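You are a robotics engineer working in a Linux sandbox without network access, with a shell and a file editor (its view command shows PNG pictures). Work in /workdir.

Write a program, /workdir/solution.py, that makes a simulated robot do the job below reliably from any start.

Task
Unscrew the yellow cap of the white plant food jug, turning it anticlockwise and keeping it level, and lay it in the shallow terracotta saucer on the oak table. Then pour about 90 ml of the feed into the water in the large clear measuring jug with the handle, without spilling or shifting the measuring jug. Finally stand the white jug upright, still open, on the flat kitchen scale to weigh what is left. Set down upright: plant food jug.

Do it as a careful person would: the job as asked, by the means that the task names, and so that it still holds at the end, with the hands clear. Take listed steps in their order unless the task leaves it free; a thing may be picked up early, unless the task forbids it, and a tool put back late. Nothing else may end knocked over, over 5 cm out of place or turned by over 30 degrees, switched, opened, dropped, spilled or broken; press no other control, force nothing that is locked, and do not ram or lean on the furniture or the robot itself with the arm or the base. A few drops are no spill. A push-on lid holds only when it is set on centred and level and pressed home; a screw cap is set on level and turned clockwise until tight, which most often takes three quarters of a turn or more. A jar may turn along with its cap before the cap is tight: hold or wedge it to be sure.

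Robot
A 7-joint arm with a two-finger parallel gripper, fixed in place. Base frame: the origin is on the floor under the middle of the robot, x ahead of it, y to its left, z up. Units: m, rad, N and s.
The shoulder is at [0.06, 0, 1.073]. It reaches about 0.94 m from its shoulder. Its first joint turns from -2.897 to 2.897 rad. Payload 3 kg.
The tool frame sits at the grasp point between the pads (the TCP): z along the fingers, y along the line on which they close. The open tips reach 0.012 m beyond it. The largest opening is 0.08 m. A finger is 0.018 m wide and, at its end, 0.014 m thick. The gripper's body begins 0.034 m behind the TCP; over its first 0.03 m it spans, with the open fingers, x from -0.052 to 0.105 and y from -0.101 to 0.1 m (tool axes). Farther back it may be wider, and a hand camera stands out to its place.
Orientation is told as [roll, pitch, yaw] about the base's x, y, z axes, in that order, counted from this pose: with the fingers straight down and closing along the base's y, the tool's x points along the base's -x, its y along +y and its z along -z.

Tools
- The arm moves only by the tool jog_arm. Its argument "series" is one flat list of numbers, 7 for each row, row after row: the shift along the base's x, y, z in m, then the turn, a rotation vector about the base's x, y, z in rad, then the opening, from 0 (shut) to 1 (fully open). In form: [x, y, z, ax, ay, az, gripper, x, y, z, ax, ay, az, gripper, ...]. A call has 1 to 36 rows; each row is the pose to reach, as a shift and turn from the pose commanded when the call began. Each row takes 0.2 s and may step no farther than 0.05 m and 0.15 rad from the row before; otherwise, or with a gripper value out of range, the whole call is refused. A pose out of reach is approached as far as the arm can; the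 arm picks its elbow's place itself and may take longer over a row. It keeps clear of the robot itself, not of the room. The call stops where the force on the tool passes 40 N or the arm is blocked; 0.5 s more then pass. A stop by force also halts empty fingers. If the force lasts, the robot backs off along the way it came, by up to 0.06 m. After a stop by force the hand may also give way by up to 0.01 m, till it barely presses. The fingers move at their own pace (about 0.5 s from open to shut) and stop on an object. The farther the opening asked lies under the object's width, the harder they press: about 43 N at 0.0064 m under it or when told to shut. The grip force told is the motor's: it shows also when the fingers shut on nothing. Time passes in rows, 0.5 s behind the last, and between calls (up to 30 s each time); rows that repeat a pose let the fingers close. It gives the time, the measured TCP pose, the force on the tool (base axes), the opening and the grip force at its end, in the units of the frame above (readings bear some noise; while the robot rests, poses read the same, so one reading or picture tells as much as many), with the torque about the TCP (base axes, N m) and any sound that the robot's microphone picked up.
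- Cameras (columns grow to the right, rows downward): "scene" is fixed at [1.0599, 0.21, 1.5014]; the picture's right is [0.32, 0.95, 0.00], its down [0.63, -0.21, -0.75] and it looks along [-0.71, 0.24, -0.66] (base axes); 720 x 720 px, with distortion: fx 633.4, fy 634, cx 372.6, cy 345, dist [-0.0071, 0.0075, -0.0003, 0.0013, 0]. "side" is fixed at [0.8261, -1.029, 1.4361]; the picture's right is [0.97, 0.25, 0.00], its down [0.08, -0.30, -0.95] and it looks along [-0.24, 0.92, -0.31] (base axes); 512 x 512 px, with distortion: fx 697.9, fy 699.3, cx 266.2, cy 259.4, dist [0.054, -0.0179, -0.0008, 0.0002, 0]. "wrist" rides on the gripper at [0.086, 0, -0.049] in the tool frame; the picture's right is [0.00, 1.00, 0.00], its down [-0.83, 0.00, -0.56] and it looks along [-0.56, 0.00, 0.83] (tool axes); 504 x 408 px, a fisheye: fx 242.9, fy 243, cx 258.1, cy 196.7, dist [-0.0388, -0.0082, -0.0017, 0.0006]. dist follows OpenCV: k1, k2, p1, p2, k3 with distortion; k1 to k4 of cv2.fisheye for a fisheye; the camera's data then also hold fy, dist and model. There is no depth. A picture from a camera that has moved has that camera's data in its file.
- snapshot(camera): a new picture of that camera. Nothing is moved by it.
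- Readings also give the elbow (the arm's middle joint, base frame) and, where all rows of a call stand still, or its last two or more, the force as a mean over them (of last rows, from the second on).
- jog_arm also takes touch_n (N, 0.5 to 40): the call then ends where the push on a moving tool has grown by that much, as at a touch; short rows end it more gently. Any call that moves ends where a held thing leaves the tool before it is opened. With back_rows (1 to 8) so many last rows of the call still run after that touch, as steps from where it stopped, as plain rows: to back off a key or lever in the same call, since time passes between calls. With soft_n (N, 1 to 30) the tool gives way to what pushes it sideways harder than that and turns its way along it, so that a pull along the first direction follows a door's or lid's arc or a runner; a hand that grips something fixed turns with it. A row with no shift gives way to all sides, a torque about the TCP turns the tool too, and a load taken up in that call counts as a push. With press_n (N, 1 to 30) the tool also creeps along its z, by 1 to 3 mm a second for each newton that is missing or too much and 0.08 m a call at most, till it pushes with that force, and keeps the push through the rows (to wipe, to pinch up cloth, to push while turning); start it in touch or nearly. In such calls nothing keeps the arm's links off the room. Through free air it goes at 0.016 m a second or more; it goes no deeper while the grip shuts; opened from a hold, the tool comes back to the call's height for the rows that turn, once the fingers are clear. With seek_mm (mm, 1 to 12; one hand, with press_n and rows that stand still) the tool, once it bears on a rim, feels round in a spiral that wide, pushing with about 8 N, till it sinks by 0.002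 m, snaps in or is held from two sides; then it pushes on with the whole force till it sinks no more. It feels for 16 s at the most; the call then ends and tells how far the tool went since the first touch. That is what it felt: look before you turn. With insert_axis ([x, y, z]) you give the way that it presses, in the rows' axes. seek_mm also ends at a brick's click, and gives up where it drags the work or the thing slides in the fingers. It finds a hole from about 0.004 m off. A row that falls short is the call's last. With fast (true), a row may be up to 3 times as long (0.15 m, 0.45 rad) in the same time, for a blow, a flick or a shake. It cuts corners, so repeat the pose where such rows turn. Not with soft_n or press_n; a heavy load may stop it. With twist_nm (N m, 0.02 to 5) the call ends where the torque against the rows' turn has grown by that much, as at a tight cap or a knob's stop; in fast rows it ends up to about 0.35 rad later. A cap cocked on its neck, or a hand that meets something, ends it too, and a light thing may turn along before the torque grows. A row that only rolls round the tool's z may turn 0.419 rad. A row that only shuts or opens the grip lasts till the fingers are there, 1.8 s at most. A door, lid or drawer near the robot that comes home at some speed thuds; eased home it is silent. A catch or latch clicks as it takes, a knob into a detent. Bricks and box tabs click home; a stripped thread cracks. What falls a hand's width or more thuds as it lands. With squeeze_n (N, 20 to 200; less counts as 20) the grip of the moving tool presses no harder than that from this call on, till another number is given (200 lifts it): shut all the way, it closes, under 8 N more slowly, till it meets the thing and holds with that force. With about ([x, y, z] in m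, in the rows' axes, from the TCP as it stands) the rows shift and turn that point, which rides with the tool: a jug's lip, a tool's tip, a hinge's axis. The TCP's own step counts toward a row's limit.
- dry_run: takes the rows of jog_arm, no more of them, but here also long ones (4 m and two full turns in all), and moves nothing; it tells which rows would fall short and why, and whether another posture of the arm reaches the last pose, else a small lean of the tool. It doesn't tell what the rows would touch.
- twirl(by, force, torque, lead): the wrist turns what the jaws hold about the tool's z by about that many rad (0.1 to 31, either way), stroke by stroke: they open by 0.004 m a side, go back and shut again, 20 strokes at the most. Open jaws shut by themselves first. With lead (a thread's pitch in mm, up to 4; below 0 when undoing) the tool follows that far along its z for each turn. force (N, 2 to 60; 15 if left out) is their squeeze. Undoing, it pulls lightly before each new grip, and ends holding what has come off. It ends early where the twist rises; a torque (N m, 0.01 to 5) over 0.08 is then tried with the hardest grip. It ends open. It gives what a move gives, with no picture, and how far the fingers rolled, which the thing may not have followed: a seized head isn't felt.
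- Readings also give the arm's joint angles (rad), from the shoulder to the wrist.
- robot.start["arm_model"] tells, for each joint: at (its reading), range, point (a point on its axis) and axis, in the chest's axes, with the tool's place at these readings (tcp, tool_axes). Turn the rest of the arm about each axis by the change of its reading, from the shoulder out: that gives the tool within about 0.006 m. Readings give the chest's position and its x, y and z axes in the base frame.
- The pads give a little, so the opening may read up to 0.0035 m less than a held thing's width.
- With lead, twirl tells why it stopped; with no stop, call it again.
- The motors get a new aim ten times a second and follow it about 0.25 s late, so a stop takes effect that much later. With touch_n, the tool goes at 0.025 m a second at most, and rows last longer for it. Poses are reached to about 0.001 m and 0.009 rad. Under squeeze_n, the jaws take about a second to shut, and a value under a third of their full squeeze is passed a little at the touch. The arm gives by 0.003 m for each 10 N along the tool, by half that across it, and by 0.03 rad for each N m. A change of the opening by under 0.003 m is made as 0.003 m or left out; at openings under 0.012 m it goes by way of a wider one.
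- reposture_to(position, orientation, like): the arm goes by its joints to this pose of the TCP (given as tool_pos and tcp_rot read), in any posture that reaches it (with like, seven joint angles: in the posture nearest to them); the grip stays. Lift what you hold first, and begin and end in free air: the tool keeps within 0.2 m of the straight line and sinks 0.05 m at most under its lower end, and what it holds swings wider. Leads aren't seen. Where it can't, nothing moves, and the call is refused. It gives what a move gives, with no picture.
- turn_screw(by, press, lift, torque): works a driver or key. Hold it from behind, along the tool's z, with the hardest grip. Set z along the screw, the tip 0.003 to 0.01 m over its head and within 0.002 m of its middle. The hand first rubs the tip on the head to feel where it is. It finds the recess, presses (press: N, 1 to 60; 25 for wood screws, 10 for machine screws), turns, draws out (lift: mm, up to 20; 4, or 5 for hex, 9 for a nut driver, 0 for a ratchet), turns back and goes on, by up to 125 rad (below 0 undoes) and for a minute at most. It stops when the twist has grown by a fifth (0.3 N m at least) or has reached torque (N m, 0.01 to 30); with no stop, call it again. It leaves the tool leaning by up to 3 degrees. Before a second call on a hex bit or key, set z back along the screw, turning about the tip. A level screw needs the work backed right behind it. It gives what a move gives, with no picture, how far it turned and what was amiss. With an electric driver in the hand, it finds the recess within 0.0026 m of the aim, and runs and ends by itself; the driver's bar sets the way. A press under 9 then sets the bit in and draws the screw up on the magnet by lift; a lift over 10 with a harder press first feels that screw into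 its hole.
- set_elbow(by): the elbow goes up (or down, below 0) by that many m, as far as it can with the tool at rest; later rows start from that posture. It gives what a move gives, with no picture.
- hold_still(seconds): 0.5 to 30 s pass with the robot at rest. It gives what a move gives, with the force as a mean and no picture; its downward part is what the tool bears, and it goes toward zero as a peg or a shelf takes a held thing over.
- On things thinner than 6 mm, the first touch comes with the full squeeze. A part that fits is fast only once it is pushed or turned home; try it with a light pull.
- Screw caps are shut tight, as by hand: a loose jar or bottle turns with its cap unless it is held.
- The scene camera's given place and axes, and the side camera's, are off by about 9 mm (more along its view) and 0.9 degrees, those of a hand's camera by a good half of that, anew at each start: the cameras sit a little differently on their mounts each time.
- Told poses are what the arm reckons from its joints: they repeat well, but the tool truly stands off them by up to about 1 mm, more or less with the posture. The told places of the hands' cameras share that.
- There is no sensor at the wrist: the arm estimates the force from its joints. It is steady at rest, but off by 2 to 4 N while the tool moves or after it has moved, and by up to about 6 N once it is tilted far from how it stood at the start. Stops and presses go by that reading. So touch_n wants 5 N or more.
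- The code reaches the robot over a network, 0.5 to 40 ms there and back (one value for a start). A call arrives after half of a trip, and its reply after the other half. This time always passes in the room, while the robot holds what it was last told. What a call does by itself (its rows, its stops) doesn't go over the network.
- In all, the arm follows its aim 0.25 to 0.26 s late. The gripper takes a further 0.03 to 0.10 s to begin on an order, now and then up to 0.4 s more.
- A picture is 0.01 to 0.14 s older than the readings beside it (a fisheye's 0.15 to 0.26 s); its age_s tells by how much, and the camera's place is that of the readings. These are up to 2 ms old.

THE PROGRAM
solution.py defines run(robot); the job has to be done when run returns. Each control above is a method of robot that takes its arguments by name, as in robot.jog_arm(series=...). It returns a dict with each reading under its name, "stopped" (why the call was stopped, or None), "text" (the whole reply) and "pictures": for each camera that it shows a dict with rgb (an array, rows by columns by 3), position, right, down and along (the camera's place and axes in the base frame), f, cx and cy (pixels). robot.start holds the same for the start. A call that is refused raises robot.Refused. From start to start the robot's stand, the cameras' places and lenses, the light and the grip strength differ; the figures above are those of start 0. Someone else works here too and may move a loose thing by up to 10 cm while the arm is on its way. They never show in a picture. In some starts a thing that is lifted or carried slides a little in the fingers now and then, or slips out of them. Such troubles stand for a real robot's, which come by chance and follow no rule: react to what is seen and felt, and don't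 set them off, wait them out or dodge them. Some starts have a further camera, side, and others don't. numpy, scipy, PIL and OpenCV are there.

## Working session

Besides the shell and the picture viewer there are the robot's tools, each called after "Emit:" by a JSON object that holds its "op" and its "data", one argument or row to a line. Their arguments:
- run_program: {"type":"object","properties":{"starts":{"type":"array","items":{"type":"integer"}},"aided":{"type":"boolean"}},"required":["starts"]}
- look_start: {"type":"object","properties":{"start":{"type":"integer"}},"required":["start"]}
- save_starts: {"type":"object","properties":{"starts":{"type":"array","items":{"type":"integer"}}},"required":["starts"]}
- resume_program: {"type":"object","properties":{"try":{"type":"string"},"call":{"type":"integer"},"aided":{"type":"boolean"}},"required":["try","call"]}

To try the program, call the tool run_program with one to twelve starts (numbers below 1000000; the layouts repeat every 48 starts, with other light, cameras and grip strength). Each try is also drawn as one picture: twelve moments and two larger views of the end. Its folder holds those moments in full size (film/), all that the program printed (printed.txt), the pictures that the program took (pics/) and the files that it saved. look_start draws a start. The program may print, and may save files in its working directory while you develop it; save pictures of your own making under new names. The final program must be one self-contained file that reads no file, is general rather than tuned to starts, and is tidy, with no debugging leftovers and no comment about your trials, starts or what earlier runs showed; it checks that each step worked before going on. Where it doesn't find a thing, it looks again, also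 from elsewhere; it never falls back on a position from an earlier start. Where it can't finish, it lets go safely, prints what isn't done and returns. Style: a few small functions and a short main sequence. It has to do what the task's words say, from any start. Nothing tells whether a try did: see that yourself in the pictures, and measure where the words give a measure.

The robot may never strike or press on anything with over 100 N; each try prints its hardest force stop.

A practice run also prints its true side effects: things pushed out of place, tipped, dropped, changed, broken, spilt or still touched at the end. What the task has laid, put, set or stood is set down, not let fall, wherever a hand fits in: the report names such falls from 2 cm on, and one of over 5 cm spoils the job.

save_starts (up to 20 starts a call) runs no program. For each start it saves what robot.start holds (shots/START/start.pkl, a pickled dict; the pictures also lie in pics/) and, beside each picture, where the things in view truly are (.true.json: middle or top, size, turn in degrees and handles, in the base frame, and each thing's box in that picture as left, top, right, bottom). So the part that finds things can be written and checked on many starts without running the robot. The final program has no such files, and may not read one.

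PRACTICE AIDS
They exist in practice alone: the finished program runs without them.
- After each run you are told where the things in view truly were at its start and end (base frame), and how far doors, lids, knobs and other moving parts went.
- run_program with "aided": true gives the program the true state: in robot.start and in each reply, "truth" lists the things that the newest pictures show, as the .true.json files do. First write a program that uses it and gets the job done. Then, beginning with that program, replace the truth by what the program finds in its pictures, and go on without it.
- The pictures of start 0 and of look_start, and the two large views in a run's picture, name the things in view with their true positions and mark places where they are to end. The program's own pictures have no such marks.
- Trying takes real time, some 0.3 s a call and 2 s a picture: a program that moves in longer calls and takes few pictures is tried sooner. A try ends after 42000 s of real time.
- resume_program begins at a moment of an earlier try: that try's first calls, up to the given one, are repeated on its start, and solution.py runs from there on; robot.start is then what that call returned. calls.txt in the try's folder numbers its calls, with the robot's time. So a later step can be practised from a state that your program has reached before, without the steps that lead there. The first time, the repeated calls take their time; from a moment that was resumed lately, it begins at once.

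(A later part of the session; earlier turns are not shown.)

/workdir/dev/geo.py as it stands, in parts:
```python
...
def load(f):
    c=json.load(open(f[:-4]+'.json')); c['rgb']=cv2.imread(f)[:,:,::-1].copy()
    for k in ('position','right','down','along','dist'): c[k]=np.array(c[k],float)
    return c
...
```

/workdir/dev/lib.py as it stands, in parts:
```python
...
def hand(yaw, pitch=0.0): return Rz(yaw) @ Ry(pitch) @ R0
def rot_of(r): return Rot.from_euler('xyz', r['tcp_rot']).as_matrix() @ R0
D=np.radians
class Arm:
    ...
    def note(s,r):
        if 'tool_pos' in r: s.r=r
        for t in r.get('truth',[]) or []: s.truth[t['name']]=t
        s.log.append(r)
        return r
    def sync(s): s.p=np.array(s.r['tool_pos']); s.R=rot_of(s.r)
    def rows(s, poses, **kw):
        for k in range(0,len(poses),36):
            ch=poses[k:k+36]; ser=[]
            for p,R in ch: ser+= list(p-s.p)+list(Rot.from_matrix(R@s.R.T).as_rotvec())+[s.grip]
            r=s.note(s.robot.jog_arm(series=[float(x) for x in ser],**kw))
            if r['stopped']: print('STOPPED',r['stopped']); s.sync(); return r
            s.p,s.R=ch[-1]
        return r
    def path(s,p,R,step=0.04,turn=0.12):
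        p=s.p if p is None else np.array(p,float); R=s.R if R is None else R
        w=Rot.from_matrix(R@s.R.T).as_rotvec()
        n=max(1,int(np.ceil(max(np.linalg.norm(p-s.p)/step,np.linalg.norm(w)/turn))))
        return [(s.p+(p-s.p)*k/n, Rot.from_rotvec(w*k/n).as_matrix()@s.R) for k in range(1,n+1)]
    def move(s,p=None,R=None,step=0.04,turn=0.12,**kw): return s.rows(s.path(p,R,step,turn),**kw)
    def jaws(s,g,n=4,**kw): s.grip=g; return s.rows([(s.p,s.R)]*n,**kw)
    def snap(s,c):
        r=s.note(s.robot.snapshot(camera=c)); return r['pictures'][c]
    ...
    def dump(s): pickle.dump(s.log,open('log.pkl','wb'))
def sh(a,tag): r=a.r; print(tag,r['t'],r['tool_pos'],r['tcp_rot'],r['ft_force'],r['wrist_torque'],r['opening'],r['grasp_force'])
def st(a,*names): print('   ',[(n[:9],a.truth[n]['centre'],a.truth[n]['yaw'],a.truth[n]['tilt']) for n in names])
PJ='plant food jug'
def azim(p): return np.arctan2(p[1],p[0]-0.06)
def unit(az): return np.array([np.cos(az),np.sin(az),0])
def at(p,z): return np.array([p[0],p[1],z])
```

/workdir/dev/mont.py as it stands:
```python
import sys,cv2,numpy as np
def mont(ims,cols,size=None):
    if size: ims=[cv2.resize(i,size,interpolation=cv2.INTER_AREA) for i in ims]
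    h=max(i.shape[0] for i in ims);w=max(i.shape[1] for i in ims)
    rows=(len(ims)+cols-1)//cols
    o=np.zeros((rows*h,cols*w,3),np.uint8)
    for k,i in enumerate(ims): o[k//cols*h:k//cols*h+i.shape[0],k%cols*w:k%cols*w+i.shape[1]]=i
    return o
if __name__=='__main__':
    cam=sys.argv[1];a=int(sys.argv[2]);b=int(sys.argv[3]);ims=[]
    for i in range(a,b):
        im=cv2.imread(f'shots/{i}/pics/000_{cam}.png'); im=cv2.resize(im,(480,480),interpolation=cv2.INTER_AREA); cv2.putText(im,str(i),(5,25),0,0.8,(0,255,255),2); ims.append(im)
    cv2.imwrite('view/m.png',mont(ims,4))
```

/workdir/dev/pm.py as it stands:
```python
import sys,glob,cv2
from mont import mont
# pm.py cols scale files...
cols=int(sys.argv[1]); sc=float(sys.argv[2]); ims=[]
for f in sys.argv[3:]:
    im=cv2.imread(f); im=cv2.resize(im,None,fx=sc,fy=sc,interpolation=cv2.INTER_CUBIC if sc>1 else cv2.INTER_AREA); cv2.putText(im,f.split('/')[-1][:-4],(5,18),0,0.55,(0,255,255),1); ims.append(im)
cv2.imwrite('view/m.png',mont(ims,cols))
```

View /workdir/view/m.png

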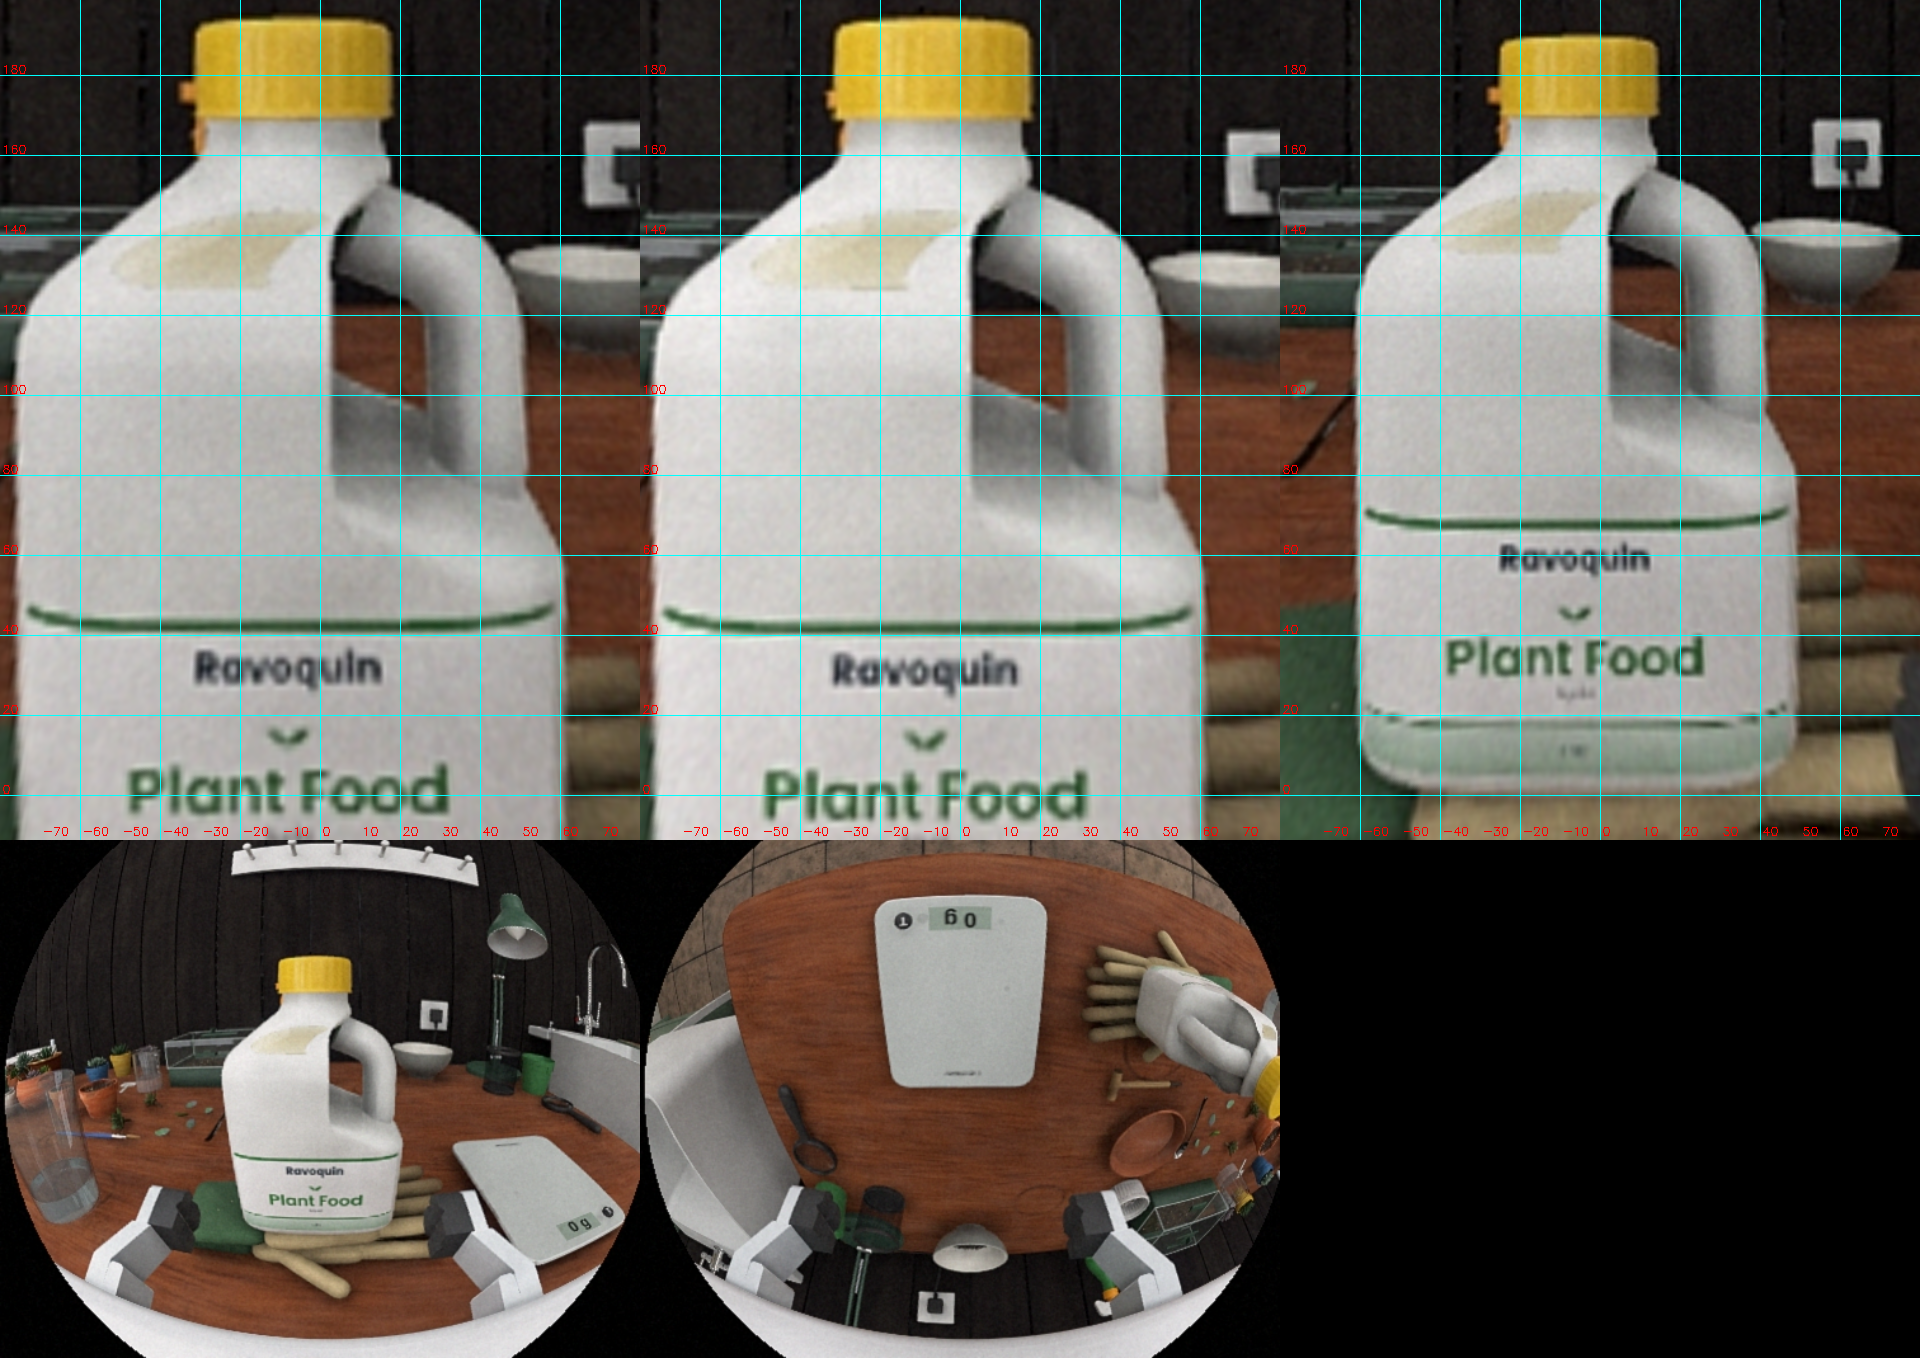

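```bash
cd /workdir; python3 -c "
import pickle
L=pickle.load(open('runs/012_start4/log.pkl','rb'))
for r in L[1:12]:
    if 't' in r: print(r['t'],r['tool_pos'],r['tcp_rot'],r['joint angles'],r['elbow'],r['text'].split('chest axes')[1][50:], [k for k in r if k not in L[1]])
"
python3 - <<'E'
import re
s=open('/workdir/dev/lib.py').read()
s=s.replace("            s.p,s.R=ch[-1]\n","""            s.p,s.R=ch[-1]
            extra=r['text'].split('chest axes')[1].split('\\n',1)[1:]
            if extra: print('NOTE',extra[0][:300])
            if 'press_n' not in kw and (np.linalg.norm(s.p-r['tool_pos'])>0.015 or np.linalg.norm(Rot.from_matrix(s.R@rot_of(r).T).as_rotvec())>0.08):
                print('SHORT',s.p,r['tool_pos'],r['joint angles']); s.dump(); raise SystemExit
""")
open('/workdir/dev/lib.py','w').write(s)
E
```

```text
3.5 [0.3537, 0.4942, 1.1003] [0.002, 0.0, 1.747] [1.058, 0.061, -0.023, 1.915, 0.003, 1.166, -0.716] [0.1121, 0.088, 1.383] 0]] []
7.9 [0.3525, 0.4947, 1.1001] [0.002, 0.0, -2.355] [0.956, 0.061, 0.084, 1.916, -0.007, 1.164, -2.885] [0.1129, 0.0871, 1.3828] 0]] []
11.5 [0.2537, 0.3954, 1.0003] [-0.022, 1.395, -2.374] [1.073, -0.321, 0.19, 2.887, -2.545, 0.871, -0.257] [0.0349, -0.0129, 1.3979] 0]] []
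13.0 [0.2541, 0.3956, 0.8535] [-3.14, 1.293, 0.787] [1.148, 0.67, 0.216, 2.74, -2.58, 2.138, 0.024] [0.1502, 0.244, 1.27] 0]] ['out of reach, approached as far as the arm can']
13.8 [0.2572, 0.3964, 0.8514] [3.14, 1.295, 0.783] [1.148, 0.677, 0.208, 2.733, -2.588, 2.135, 0.024] [0.1511, 0.2449, 1.2691] 0]] ['out of reach, approached as far as the arm can']
14.5 [0.2371, 0.3877, 0.8516] [3.14, 1.297, 0.783] [1.161, 0.688, 0.257, 2.761, -2.527, 2.175, 0.031] [0.1451, 0.249, 1.266] 0]] ['out of reach, approached as far as the arm can']
17.2 [0.2513, 0.4018, 1.1008] [0.012, 1.327, -2.341] [0.997, -0.578, 0.171, 2.77, -2.365, 0.457, -0.543] [-0.008, -0.0799, 1.3821] 0]] []
20.3 [0.3505, 0.5007, 1.1012] [-0.005, -0.072, -2.354] [1.326, 0.119, -0.302, 1.831, 0.059, 1.267, -2.923] [0.1121, 0.1063, 1.3771] 0]] []
```

```bash
cd /workdir; cat > dev/e10.py <<'E'
def setdown(a,P,z):
    a.move(at(P,z+0.008),step=0.01); a.move(at(P,z-0.0045),step=0.002); sh(a,'set')
def run(robot):
    a=Arm(robot)
    J=np.array(a.truth[PJ]['centre']); y0=azim(J)-1.2
    a.move(at(J,1.08),hand(y0)); a.snap('wrist'); J=np.array(a.truth['lid']['centre'])
    a.move(at(J,1.0)); J=np.array(a.truth['lid']['centre'])
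    a.move(at(J,0.933),step=0.02)
    a.jaws(0.0); a.jaws(0.0,n=12,press_n=30); a.move(a.p+[0,0,-0.0015]); sh(a,'pressed')
    a.move(None,hand(y0+0.9),turn=0.03); sh(a,'turned'); st(a,'lid',PJ)
    a.jaws(0.0,n=12,press_n=1); sh(a,'eased'); a.sync()
    a.move(at(J,0.95),step=0.005); sh(a,'lift'); st(a,'lid',PJ)
    S=np.array(a.truth['kitchen scale pan']['top'])
    a.move(at(S,0.95),hand(D(45)),step=0.03); setdown(a,S,0.92); a.jaws(0.8); a.snap('wrist'); a.snap('scene'); a.sync(); a.jaws(0.0); a.move(at(S,0.94),step=0.005)
    P=J+0.45*unit(D(-45))-0.02*unit(D(45)); turn=azim(P)-np.pi-D(15)-D(a.truth[PJ]['yaw'])
    turn=(turn+np.pi)%(2*np.pi)-np.pi
    a.move(at(P,0.94),hand(D(45)+turn),step=0.025,turn=0.1); sh(a,'carried'); st(a,'lid',PJ); print(a.r['joint angles'])
    setdown(a,P,0.902); a.jaws(0.8); a.sync()
    r=a.note(robot.twirl(by=-8,lead=-3,force=20)); print(r['text'].split('fingers')[1]); st(a,'lid',PJ); a.sync(); a.grip=0.0
    a.move(a.p+[0,0,0.02],step=0.005); sh(a,'up')
    assert a.r['ft_force'][2]>-8
    a.move(a.p+[0,0,0.05]); a.snap('wrist'); print(a.r['joint angles'])
    S=np.array(a.truth['plant saucer']['centre']); az=azim(S); u=unit(az)
    a.move(at(J,0.97),hand(az+np.pi)); a.snap('wrist')
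    rr=min(0.875,np.hypot(S[0]-0.06,S[1])-0.02)
    a.move(np.array([0.06,0,0.84])+(rr-0.01)*u,hand(az+np.pi,D(35))); sh(a,'over'); a.snap('wrist')
    a.move(np.array([0.06,0,0.77])+rr*u,step=0.02); sh(a,'over'); st(a,'lid')
    a.move(np.array([0.06,0,0.745])+rr*u,step=0.004,touch_n=6); sh(a,'down'); a.snap('wrist'); a.snap('side'); a.snap('scene'); st(a,'lid','plant saucer')
    a.jaws(0.85); a.snap('wrist'); st(a,'lid','plant saucer')
    a.move(a.p+[0,0,0.1]-0.06*u); a.snap('wrist'); st(a,'lid','plant saucer')
    a.grip=1.0
    a.move(at(J,1.05),hand(az+np.pi)); a.move(at(J,1.05),hand(az+np.pi/2)); print(a.r['joint angles'])
    a.dump()
E
cat dev/lib.py dev/e10.py > solution.py
```

```text
(no output)
```

Emit:
{"op": "run_program", "data": {
  "starts": [0],
  "aided": true
}}

```text
start 0: the program ran to its end; ended at 75 s after 41 calls; force stops 0; side effects: none; picture: runs/013_start0/film.png
truly, at the start (base frame, m): plant food jug middle [0.46, 0.531, 0.845], turned -45.0 degrees; measuring jug middle [0.235, 0.743, 0.792], turned 85.0 degrees; kitchen scale pan top [0.663, 0.38, 0.738], turned -45.0 degrees; lid middle [0.46, 0.531, 0.931], turned -45.0 degrees
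truly, at the end (base frame, m): plant food jug middle [0.763, 0.198, 0.813], turned -178.0 degrees; measuring jug middle [0.235, 0.743, 0.792], turned 85.0 degrees; kitchen scale pan top [0.663, 0.38, 0.738], turned -45.0 degrees; right work glove middle [0.477, 0.546, 0.744], turned -38.0 degrees; left work glove middle [0.443, 0.52, 0.728], turned -45.0 degrees; wooden dibber middle [0.542, 0.638, 0.726], turned -45.0 degrees; lid middle [0.583, 0.719, 0.739], turned -151.0 degrees; plant saucer middle [0.594, 0.735, 0.734], turned -45.0 degrees; kitchen scale middle [0.651, 0.368, 0.729], turned -45.0 degrees; teaspoon middle [0.509, 0.806, 0.727], turned 40.0 degrees; kitchen scale tare button middle [0.629, 0.268, 0.739], slid to -0.0 (shut 0.0, open 0.002); leaf cutting middle [0.46, 0.833, 0.723], turned 52.0 degrees; leaf cutting middle [0.409, 0.834, 0.723], turned -28.0 degrees
truly, parts that move: kitchen scale tare button slides from 0 (shut) to 2 (open) mm: -0 at the start, -0 to -0 on the way, -0 at the end
pressed 9.7 [0.4606, 0.5325, 0.9324] [-0.002, -0.009, -0.276] [-3.8, -5.6, 33.1] [-0.27, 0.32, -0.04] 0.047 42.8
turned 16.4 [0.4621, 0.5345, 0.9325] [0.002, -0.012, 0.623] [1.1, -0.6, 29.8] [-0.12, 0.42, 0.14] 0.047 43.3
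    [('lid', [0.462, 0.534, 0.932], 6.0, 1), ('plant foo', [0.462, 0.532, 0.845], -36.0, 1)]
eased 19.3 [0.4616, 0.5317, 0.9328] [0.003, -0.009, 0.622] [4.6, 1.9, 0.5] [0.36, 0.35, 0.12] 0.047 42.9
lift 20.6 [0.4586, 0.5297, 0.9458] [0.0, 0.002, 0.623] [-1.9, -0.1, -19.9] [0.05, 0.0, 0.09] 0.047 42.6
    [('lid', [0.458, 0.529, 0.945], 7.0, 1), ('plant foo', [0.458, 0.528, 0.858], -37.0, 1)]
set 26.1 [0.6624, 0.3792, 0.9194] [0.0, 0.007, 0.784] [0.3, -2.6, -5.2] [-0.08, 0.09, 0.06] 0.0468 42.4
carried 38.4 [0.7633, 0.1988, 0.9337] [-0.005, -0.003, -1.869] [-0.1, 0.9, -21.9] [-0.19, -0.01, 0.05] 0.0468 42.2
    [('lid', [0.764, 0.2, 0.932], -135.0, 1), ('plant foo', [0.763, 0.199, 0.846], -179.0, 1)]
[0.445, 0.724, -0.23, 1.372, 0.173, 1.072, 2.056]
set 41.4 [0.7637, 0.1986, 0.9019] [-0.002, 0.0, -1.869] [-3.8, -1.6, -2.0] [-0.01, 0.25, 0.04] 0.0468 42.3
 rolled: -5.411
strokes: 2
stopped: it has come off its thread and is still held
    [('lid', [0.763, 0.198, 0.908], 176.0, 0), ('plant foo', [0.763, 0.198, 0.813], -178.0, 0)]
up 57.2 [0.7628, 0.1985, 0.9291] [-0.002, -0.002, -2.738] [-2.3, 2.2, -2.2] [-0.3, -0.13, -0.12] 0.0466 42.6
[-0.216, 0.789, 0.714, 1.321, -0.517, 1.22, -3.018]
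over 62.9 [0.5681, 0.6995, 0.8391] [0.005, 0.609, -2.196] [-0.8, 1.7, -1.1] [-0.22, -0.05, -0.29] 0.0466 42.7
over 64.4 [0.5748, 0.7081, 0.7699] [0.001, 0.613, -2.199] [-0.3, 1.3, -0.2] [-0.05, 0.0, -0.22] 0.0466 42.7
    [('lid', [0.576, 0.709, 0.769], -157.0, 35)]
STOPPED stopped in row 7: the force on the tool changed by as much as was asked; the commanded pose now lies on the row's line, as far along as the tool got
down 66.3 [0.5746, 0.7078, 0.7515] [0.0, 0.611, -2.197] [-0.8, 0.5, 1.0] [-0.03, -0.07, 0.0] 0.0466 42.5
    [('lid', [0.576, 0.708, 0.751], -157.0, 35), ('plant sau', [0.594, 0.735, 0.734], -45.0, 0)]
    [('lid', [0.583, 0.719, 0.739], -151.0, 0), ('plant sau', [0.594, 0.735, 0.734], -45.0, 0)]
    [('lid', [0.583, 0.719, 0.739], -151.0, 0), ('plant sau', [0.594, 0.735, 0.734], -45.0, 0)]
[0.358, 0.463, 0.686, 1.602, -0.305, 1.19, -1.405]
```

```bash
cd /workdir; d=$(ls -d runs/* | tail -1); head -14 $d/printed.txt; tail -1 $d/calls.txt; python3 dev/pm.py 4 0.95 $(ls $d/pics/*wrist.png | sed -n '3,9p') $(ls $d/pics/*side.png | tail -1)
```

```text
pressed 9.7 [0.4606, 0.5325, 0.9324] [-0.002, -0.009, -0.276] [-3.8, -5.6, 33.1] [-0.27, 0.32, -0.04] 0.047 42.8
turned 16.4 [0.4621, 0.5345, 0.9325] [0.002, -0.012, 0.623] [1.1, -0.6, 29.8] [-0.12, 0.42, 0.14] 0.047 43.3
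    [('lid', [0.462, 0.534, 0.932], 6.0, 1), ('plant foo', [0.462, 0.532, 0.845], -36.0, 1)]
eased 19.3 [0.4616, 0.5317, 0.9328] [0.003, -0.009, 0.622] [4.6, 1.9, 0.5] [0.36, 0.35, 0.12] 0.047 42.9
lift 20.6 [0.4586, 0.5297, 0.9458] [0.0, 0.002, 0.623] [-1.9, -0.1, -19.9] [0.05, 0.0, 0.09] 0.047 42.6
    [('lid', [0.458, 0.529, 0.945], 7.0, 1), ('plant foo', [0.458, 0.528, 0.858], -37.0, 1)]
set 26.1 [0.6624, 0.3792, 0.9194] [0.0, 0.007, 0.784] [0.3, -2.6, -5.2] [-0.08, 0.09, 0.06] 0.0468 42.4
carried 38.4 [0.7633, 0.1988, 0.9337] [-0.005, -0.003, -1.869] [-0.1, 0.9, -21.9] [-0.19, -0.01, 0.05] 0.0468 42.2
    [('lid', [0.764, 0.2, 0.932], -135.0, 1), ('plant foo', [0.763, 0.199, 0.846], -179.0, 1)]
[0.445, 0.724, -0.23, 1.372, 0.173, 1.072, 2.056]
set 41.4 [0.7637, 0.1986, 0.9019] [-0.002, 0.0, -1.869] [-3.8, -1.6, -2.0] [-0.01, 0.25, 0.04] 0.0468 42.3
 rolled: -5.411
strokes: 2
stopped: it has come off its thread and is still held
41 74.5 s jog_arm
```

View /workdir/view/m.png

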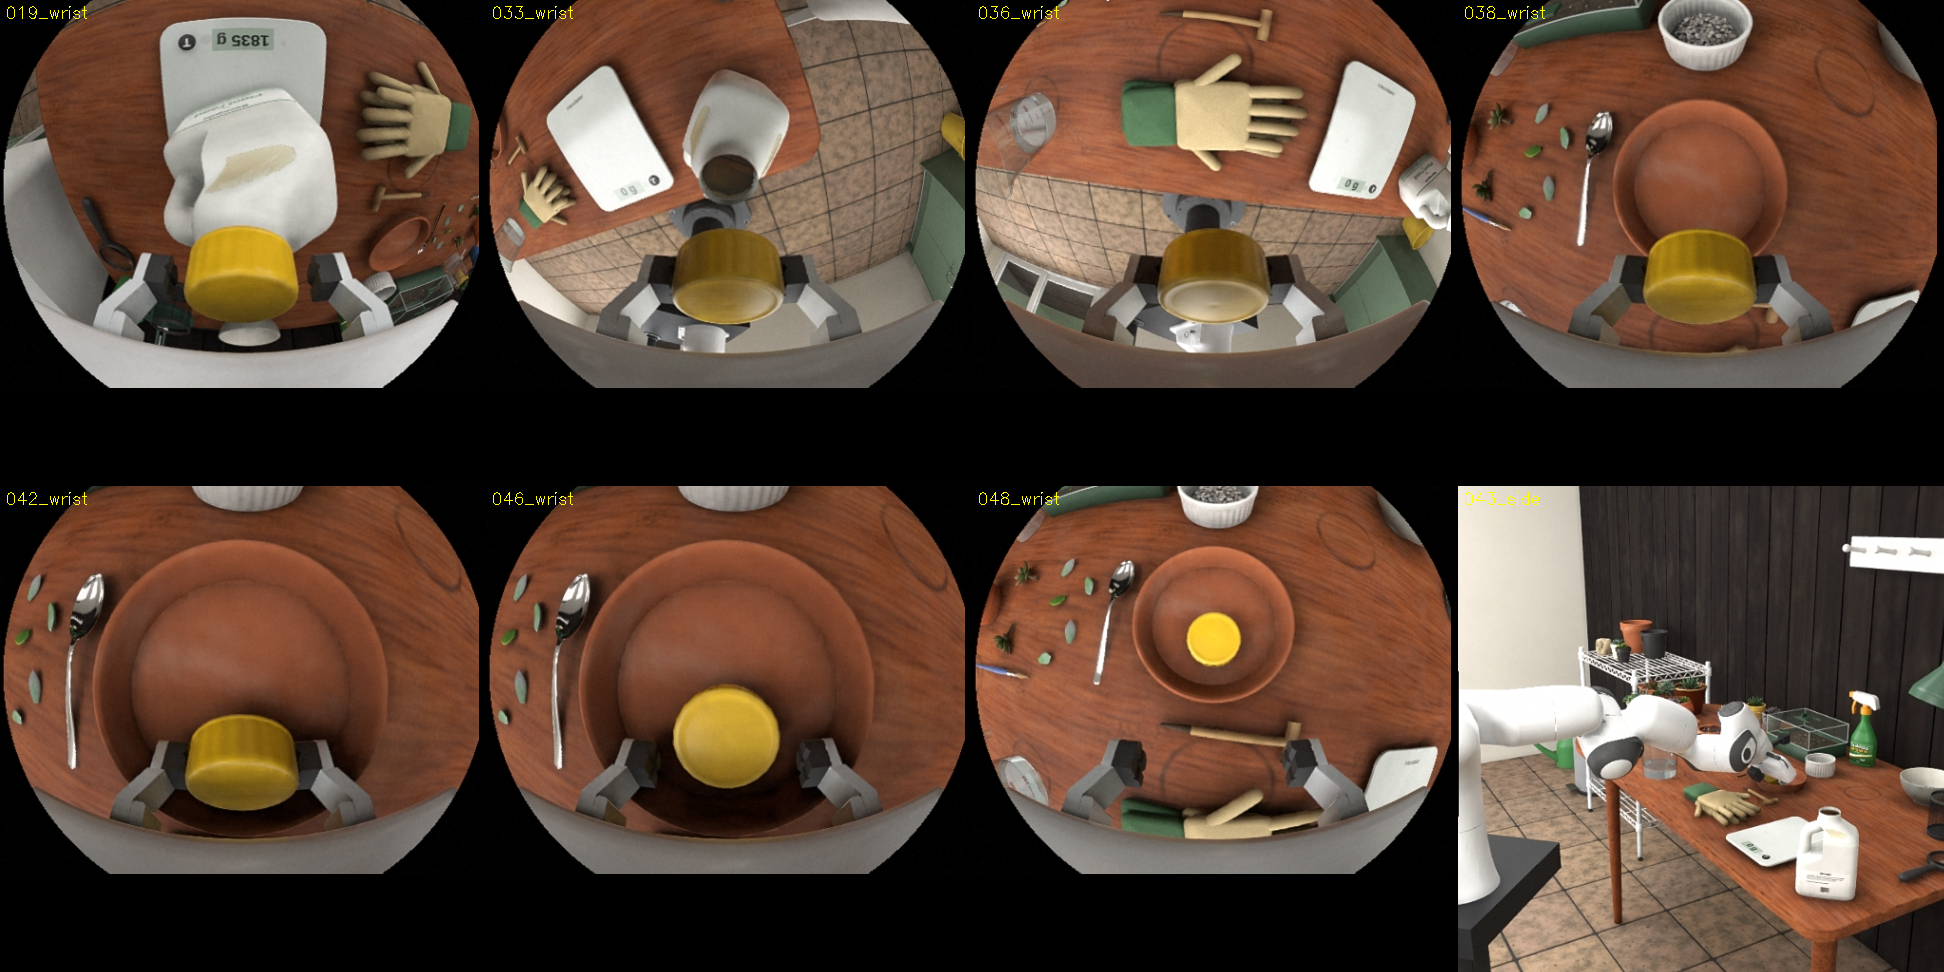

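```bash
cd /workdir; cat > dev/e11.py <<'E'
def run(robot):
    a=Arm(robot); a.grip=0.45
    t=a.truth[PJ]; print(t); C=np.array(t['centre']); f=D(t['yaw'])+np.pi
    a.move(None,hand(azim(a.p)))
    a.move(at(C,1.1)-0.1*unit(f+np.pi/2),hand(azim(C)-np.pi/2,D(45)))
    beta,th=D(15),D(80)
    H=np.array(t['handles'][0])-0.001*unit(f); R=hand(f+np.pi/2-beta+np.pi,th)
    a.move(H-0.12*R[:,2]+[0,0,0.1],R); a.move(H-0.12*R[:,2]); a.snap('wrist'); print(a.r['joint angles'])
    a.move(H-0.06*R[:,2],step=0.02); a.snap('wrist'); sh(a,'pre')
    a.move(H,step=0.005,touch_n=8); a.snap('wrist'); sh(a,'at'); print(H); st(a,PJ)
    a.jaws(0.0); sh(a,'shut'); a.snap('wrist'); a.snap('side'); st(a,PJ)
    for k in range(4):
        a.move(a.p+[0,0,0.012],step=0.004); sh(a,'lift'); st(a,PJ)
    a.note(robot.hold_still(seconds=10)); st(a,PJ);a.snap('wrist'); a.snap('side')
    a.dump()
E
cat dev/lib.py dev/e11.py > solution.py
```

```text
(no output)
```

Emit:
{"op": "resume_program", "data": {
  "try": "013_start0",
  "call": 41,
  "aided": true
}}

```text
start 0: the program ran to its end; ended at 107 s after 19 calls; force stops 0; side effects: none; picture: runs/014_start0/film.png
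truly, at the start (base frame, m): plant food jug middle [0.46, 0.531, 0.845], turned -45.0 degrees; measuring jug middle [0.235, 0.743, 0.792], turned 85.0 degrees; kitchen scale pan top [0.663, 0.38, 0.738], turned -45.0 degrees; lid middle [0.46, 0.531, 0.931], turned -45.0 degrees
truly, at the end (base frame, m): plant food jug middle [0.756, 0.212, 0.813], turned 162.0 degrees; measuring jug middle [0.235, 0.743, 0.792], turned 85.0 degrees; kitchen scale pan top [0.663, 0.38, 0.738], turned -45.0 degrees; kitchen scale tare button middle [0.629, 0.268, 0.739], slid to -0.0 (shut 0.0, open 0.002); kitchen scale middle [0.651, 0.368, 0.729], turned -45.0 degrees; magnifying glass middle [0.976, 0.332, 0.729], turned 47.0 degrees
truly, parts that move: kitchen scale tare button slides from 0 (shut) to 2 (open) mm: -0 at the start, -0 to -0 on the way, -0 at the end
{'name': 'plant food jug', 'centre': [0.763, 0.198, 0.813], 'size': [0.119, 0.083, 0.187], 'yaw': -178.0, 'tilt': 0, 'foot_top_z': [0.72, 0.907], 'handles': [[0.719, 0.197, 0.827]]}
[-0.337, 0.787, 0.192, 1.82, 1.435, 1.297, 0.564]
pre 86.6 [0.7039, 0.1392, 0.8373] [-0.007, 1.4, -1.808] [-4.0, 2.7, -0.9] [-0.03, -0.05, -0.63] 0.0356 0.0
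STOPPED stopped in row 11: the force on the tool changed by as much as was asked; the commanded pose now lies on the row's line, as far along as the tool got
at 89.4 [0.7148, 0.1848, 0.829] [0.0, 1.401, -1.801] [-5.4, 1.0, 0.6] [-0.04, -0.13, -0.47] 0.0356 0.1
[0.718 0.197 0.827]
    [('plant foo', [0.765, 0.201, 0.813], -179.0, 0)]
shut 91.2 [0.7156, 0.1835, 0.8291] [-0.005, 1.4, -1.806] [-0.9, 0.2, -0.1] [-0.14, 0.03, -0.31] 0.0224 43.2
    [('plant foo', [0.763, 0.2, 0.813], 180.0, 0)]
STOPPED stopped in row 4: the held thing left the tool; the commanded pose is now the measured one
lift 92.4 [0.7141, 0.1851, 0.8405] [-0.002, 1.401, -1.803] [-2.8, 1.8, -2.7] [0.11, -0.01, -0.44] 0.0 33.6
    [('plant foo', [0.756, 0.212, 0.813], 162.0, 0)]
lift 93.7 [0.7144, 0.1849, 0.8522] [-0.002, 1.401, -1.803] [-3.4, 0.8, -2.3] [0.26, -0.2, -0.48] 0.0 33.4
    [('plant foo', [0.756, 0.212, 0.813], 162.0, 0)]
lift 95.0 [0.7143, 0.1849, 0.8645] [-0.004, 1.4, -1.804] [-2.4, 1.0, -2.7] [0.25, -0.14, -0.38] 0.0 33.3
    [('plant foo', [0.756, 0.212, 0.813], 162.0, 0)]
lift 96.3 [0.7146, 0.1846, 0.8769] [0.001, 1.4, -1.801] [-2.9, 0.9, -1.0] [0.08, -0.11, -0.52] 0.0 33.1
    [('plant foo', [0.756, 0.212, 0.813], 162.0, 0)]
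    [('plant foo', [0.756, 0.212, 0.813], 162.0, 0)]
```

```bash
cd /workdir; d=$(ls -d runs/* | tail -1); python3 dev/pm.py 4 0.95 $(ls $d/pics/*wrist.png) $(ls $d/pics/*side.png)
```

```text
(no output)
```

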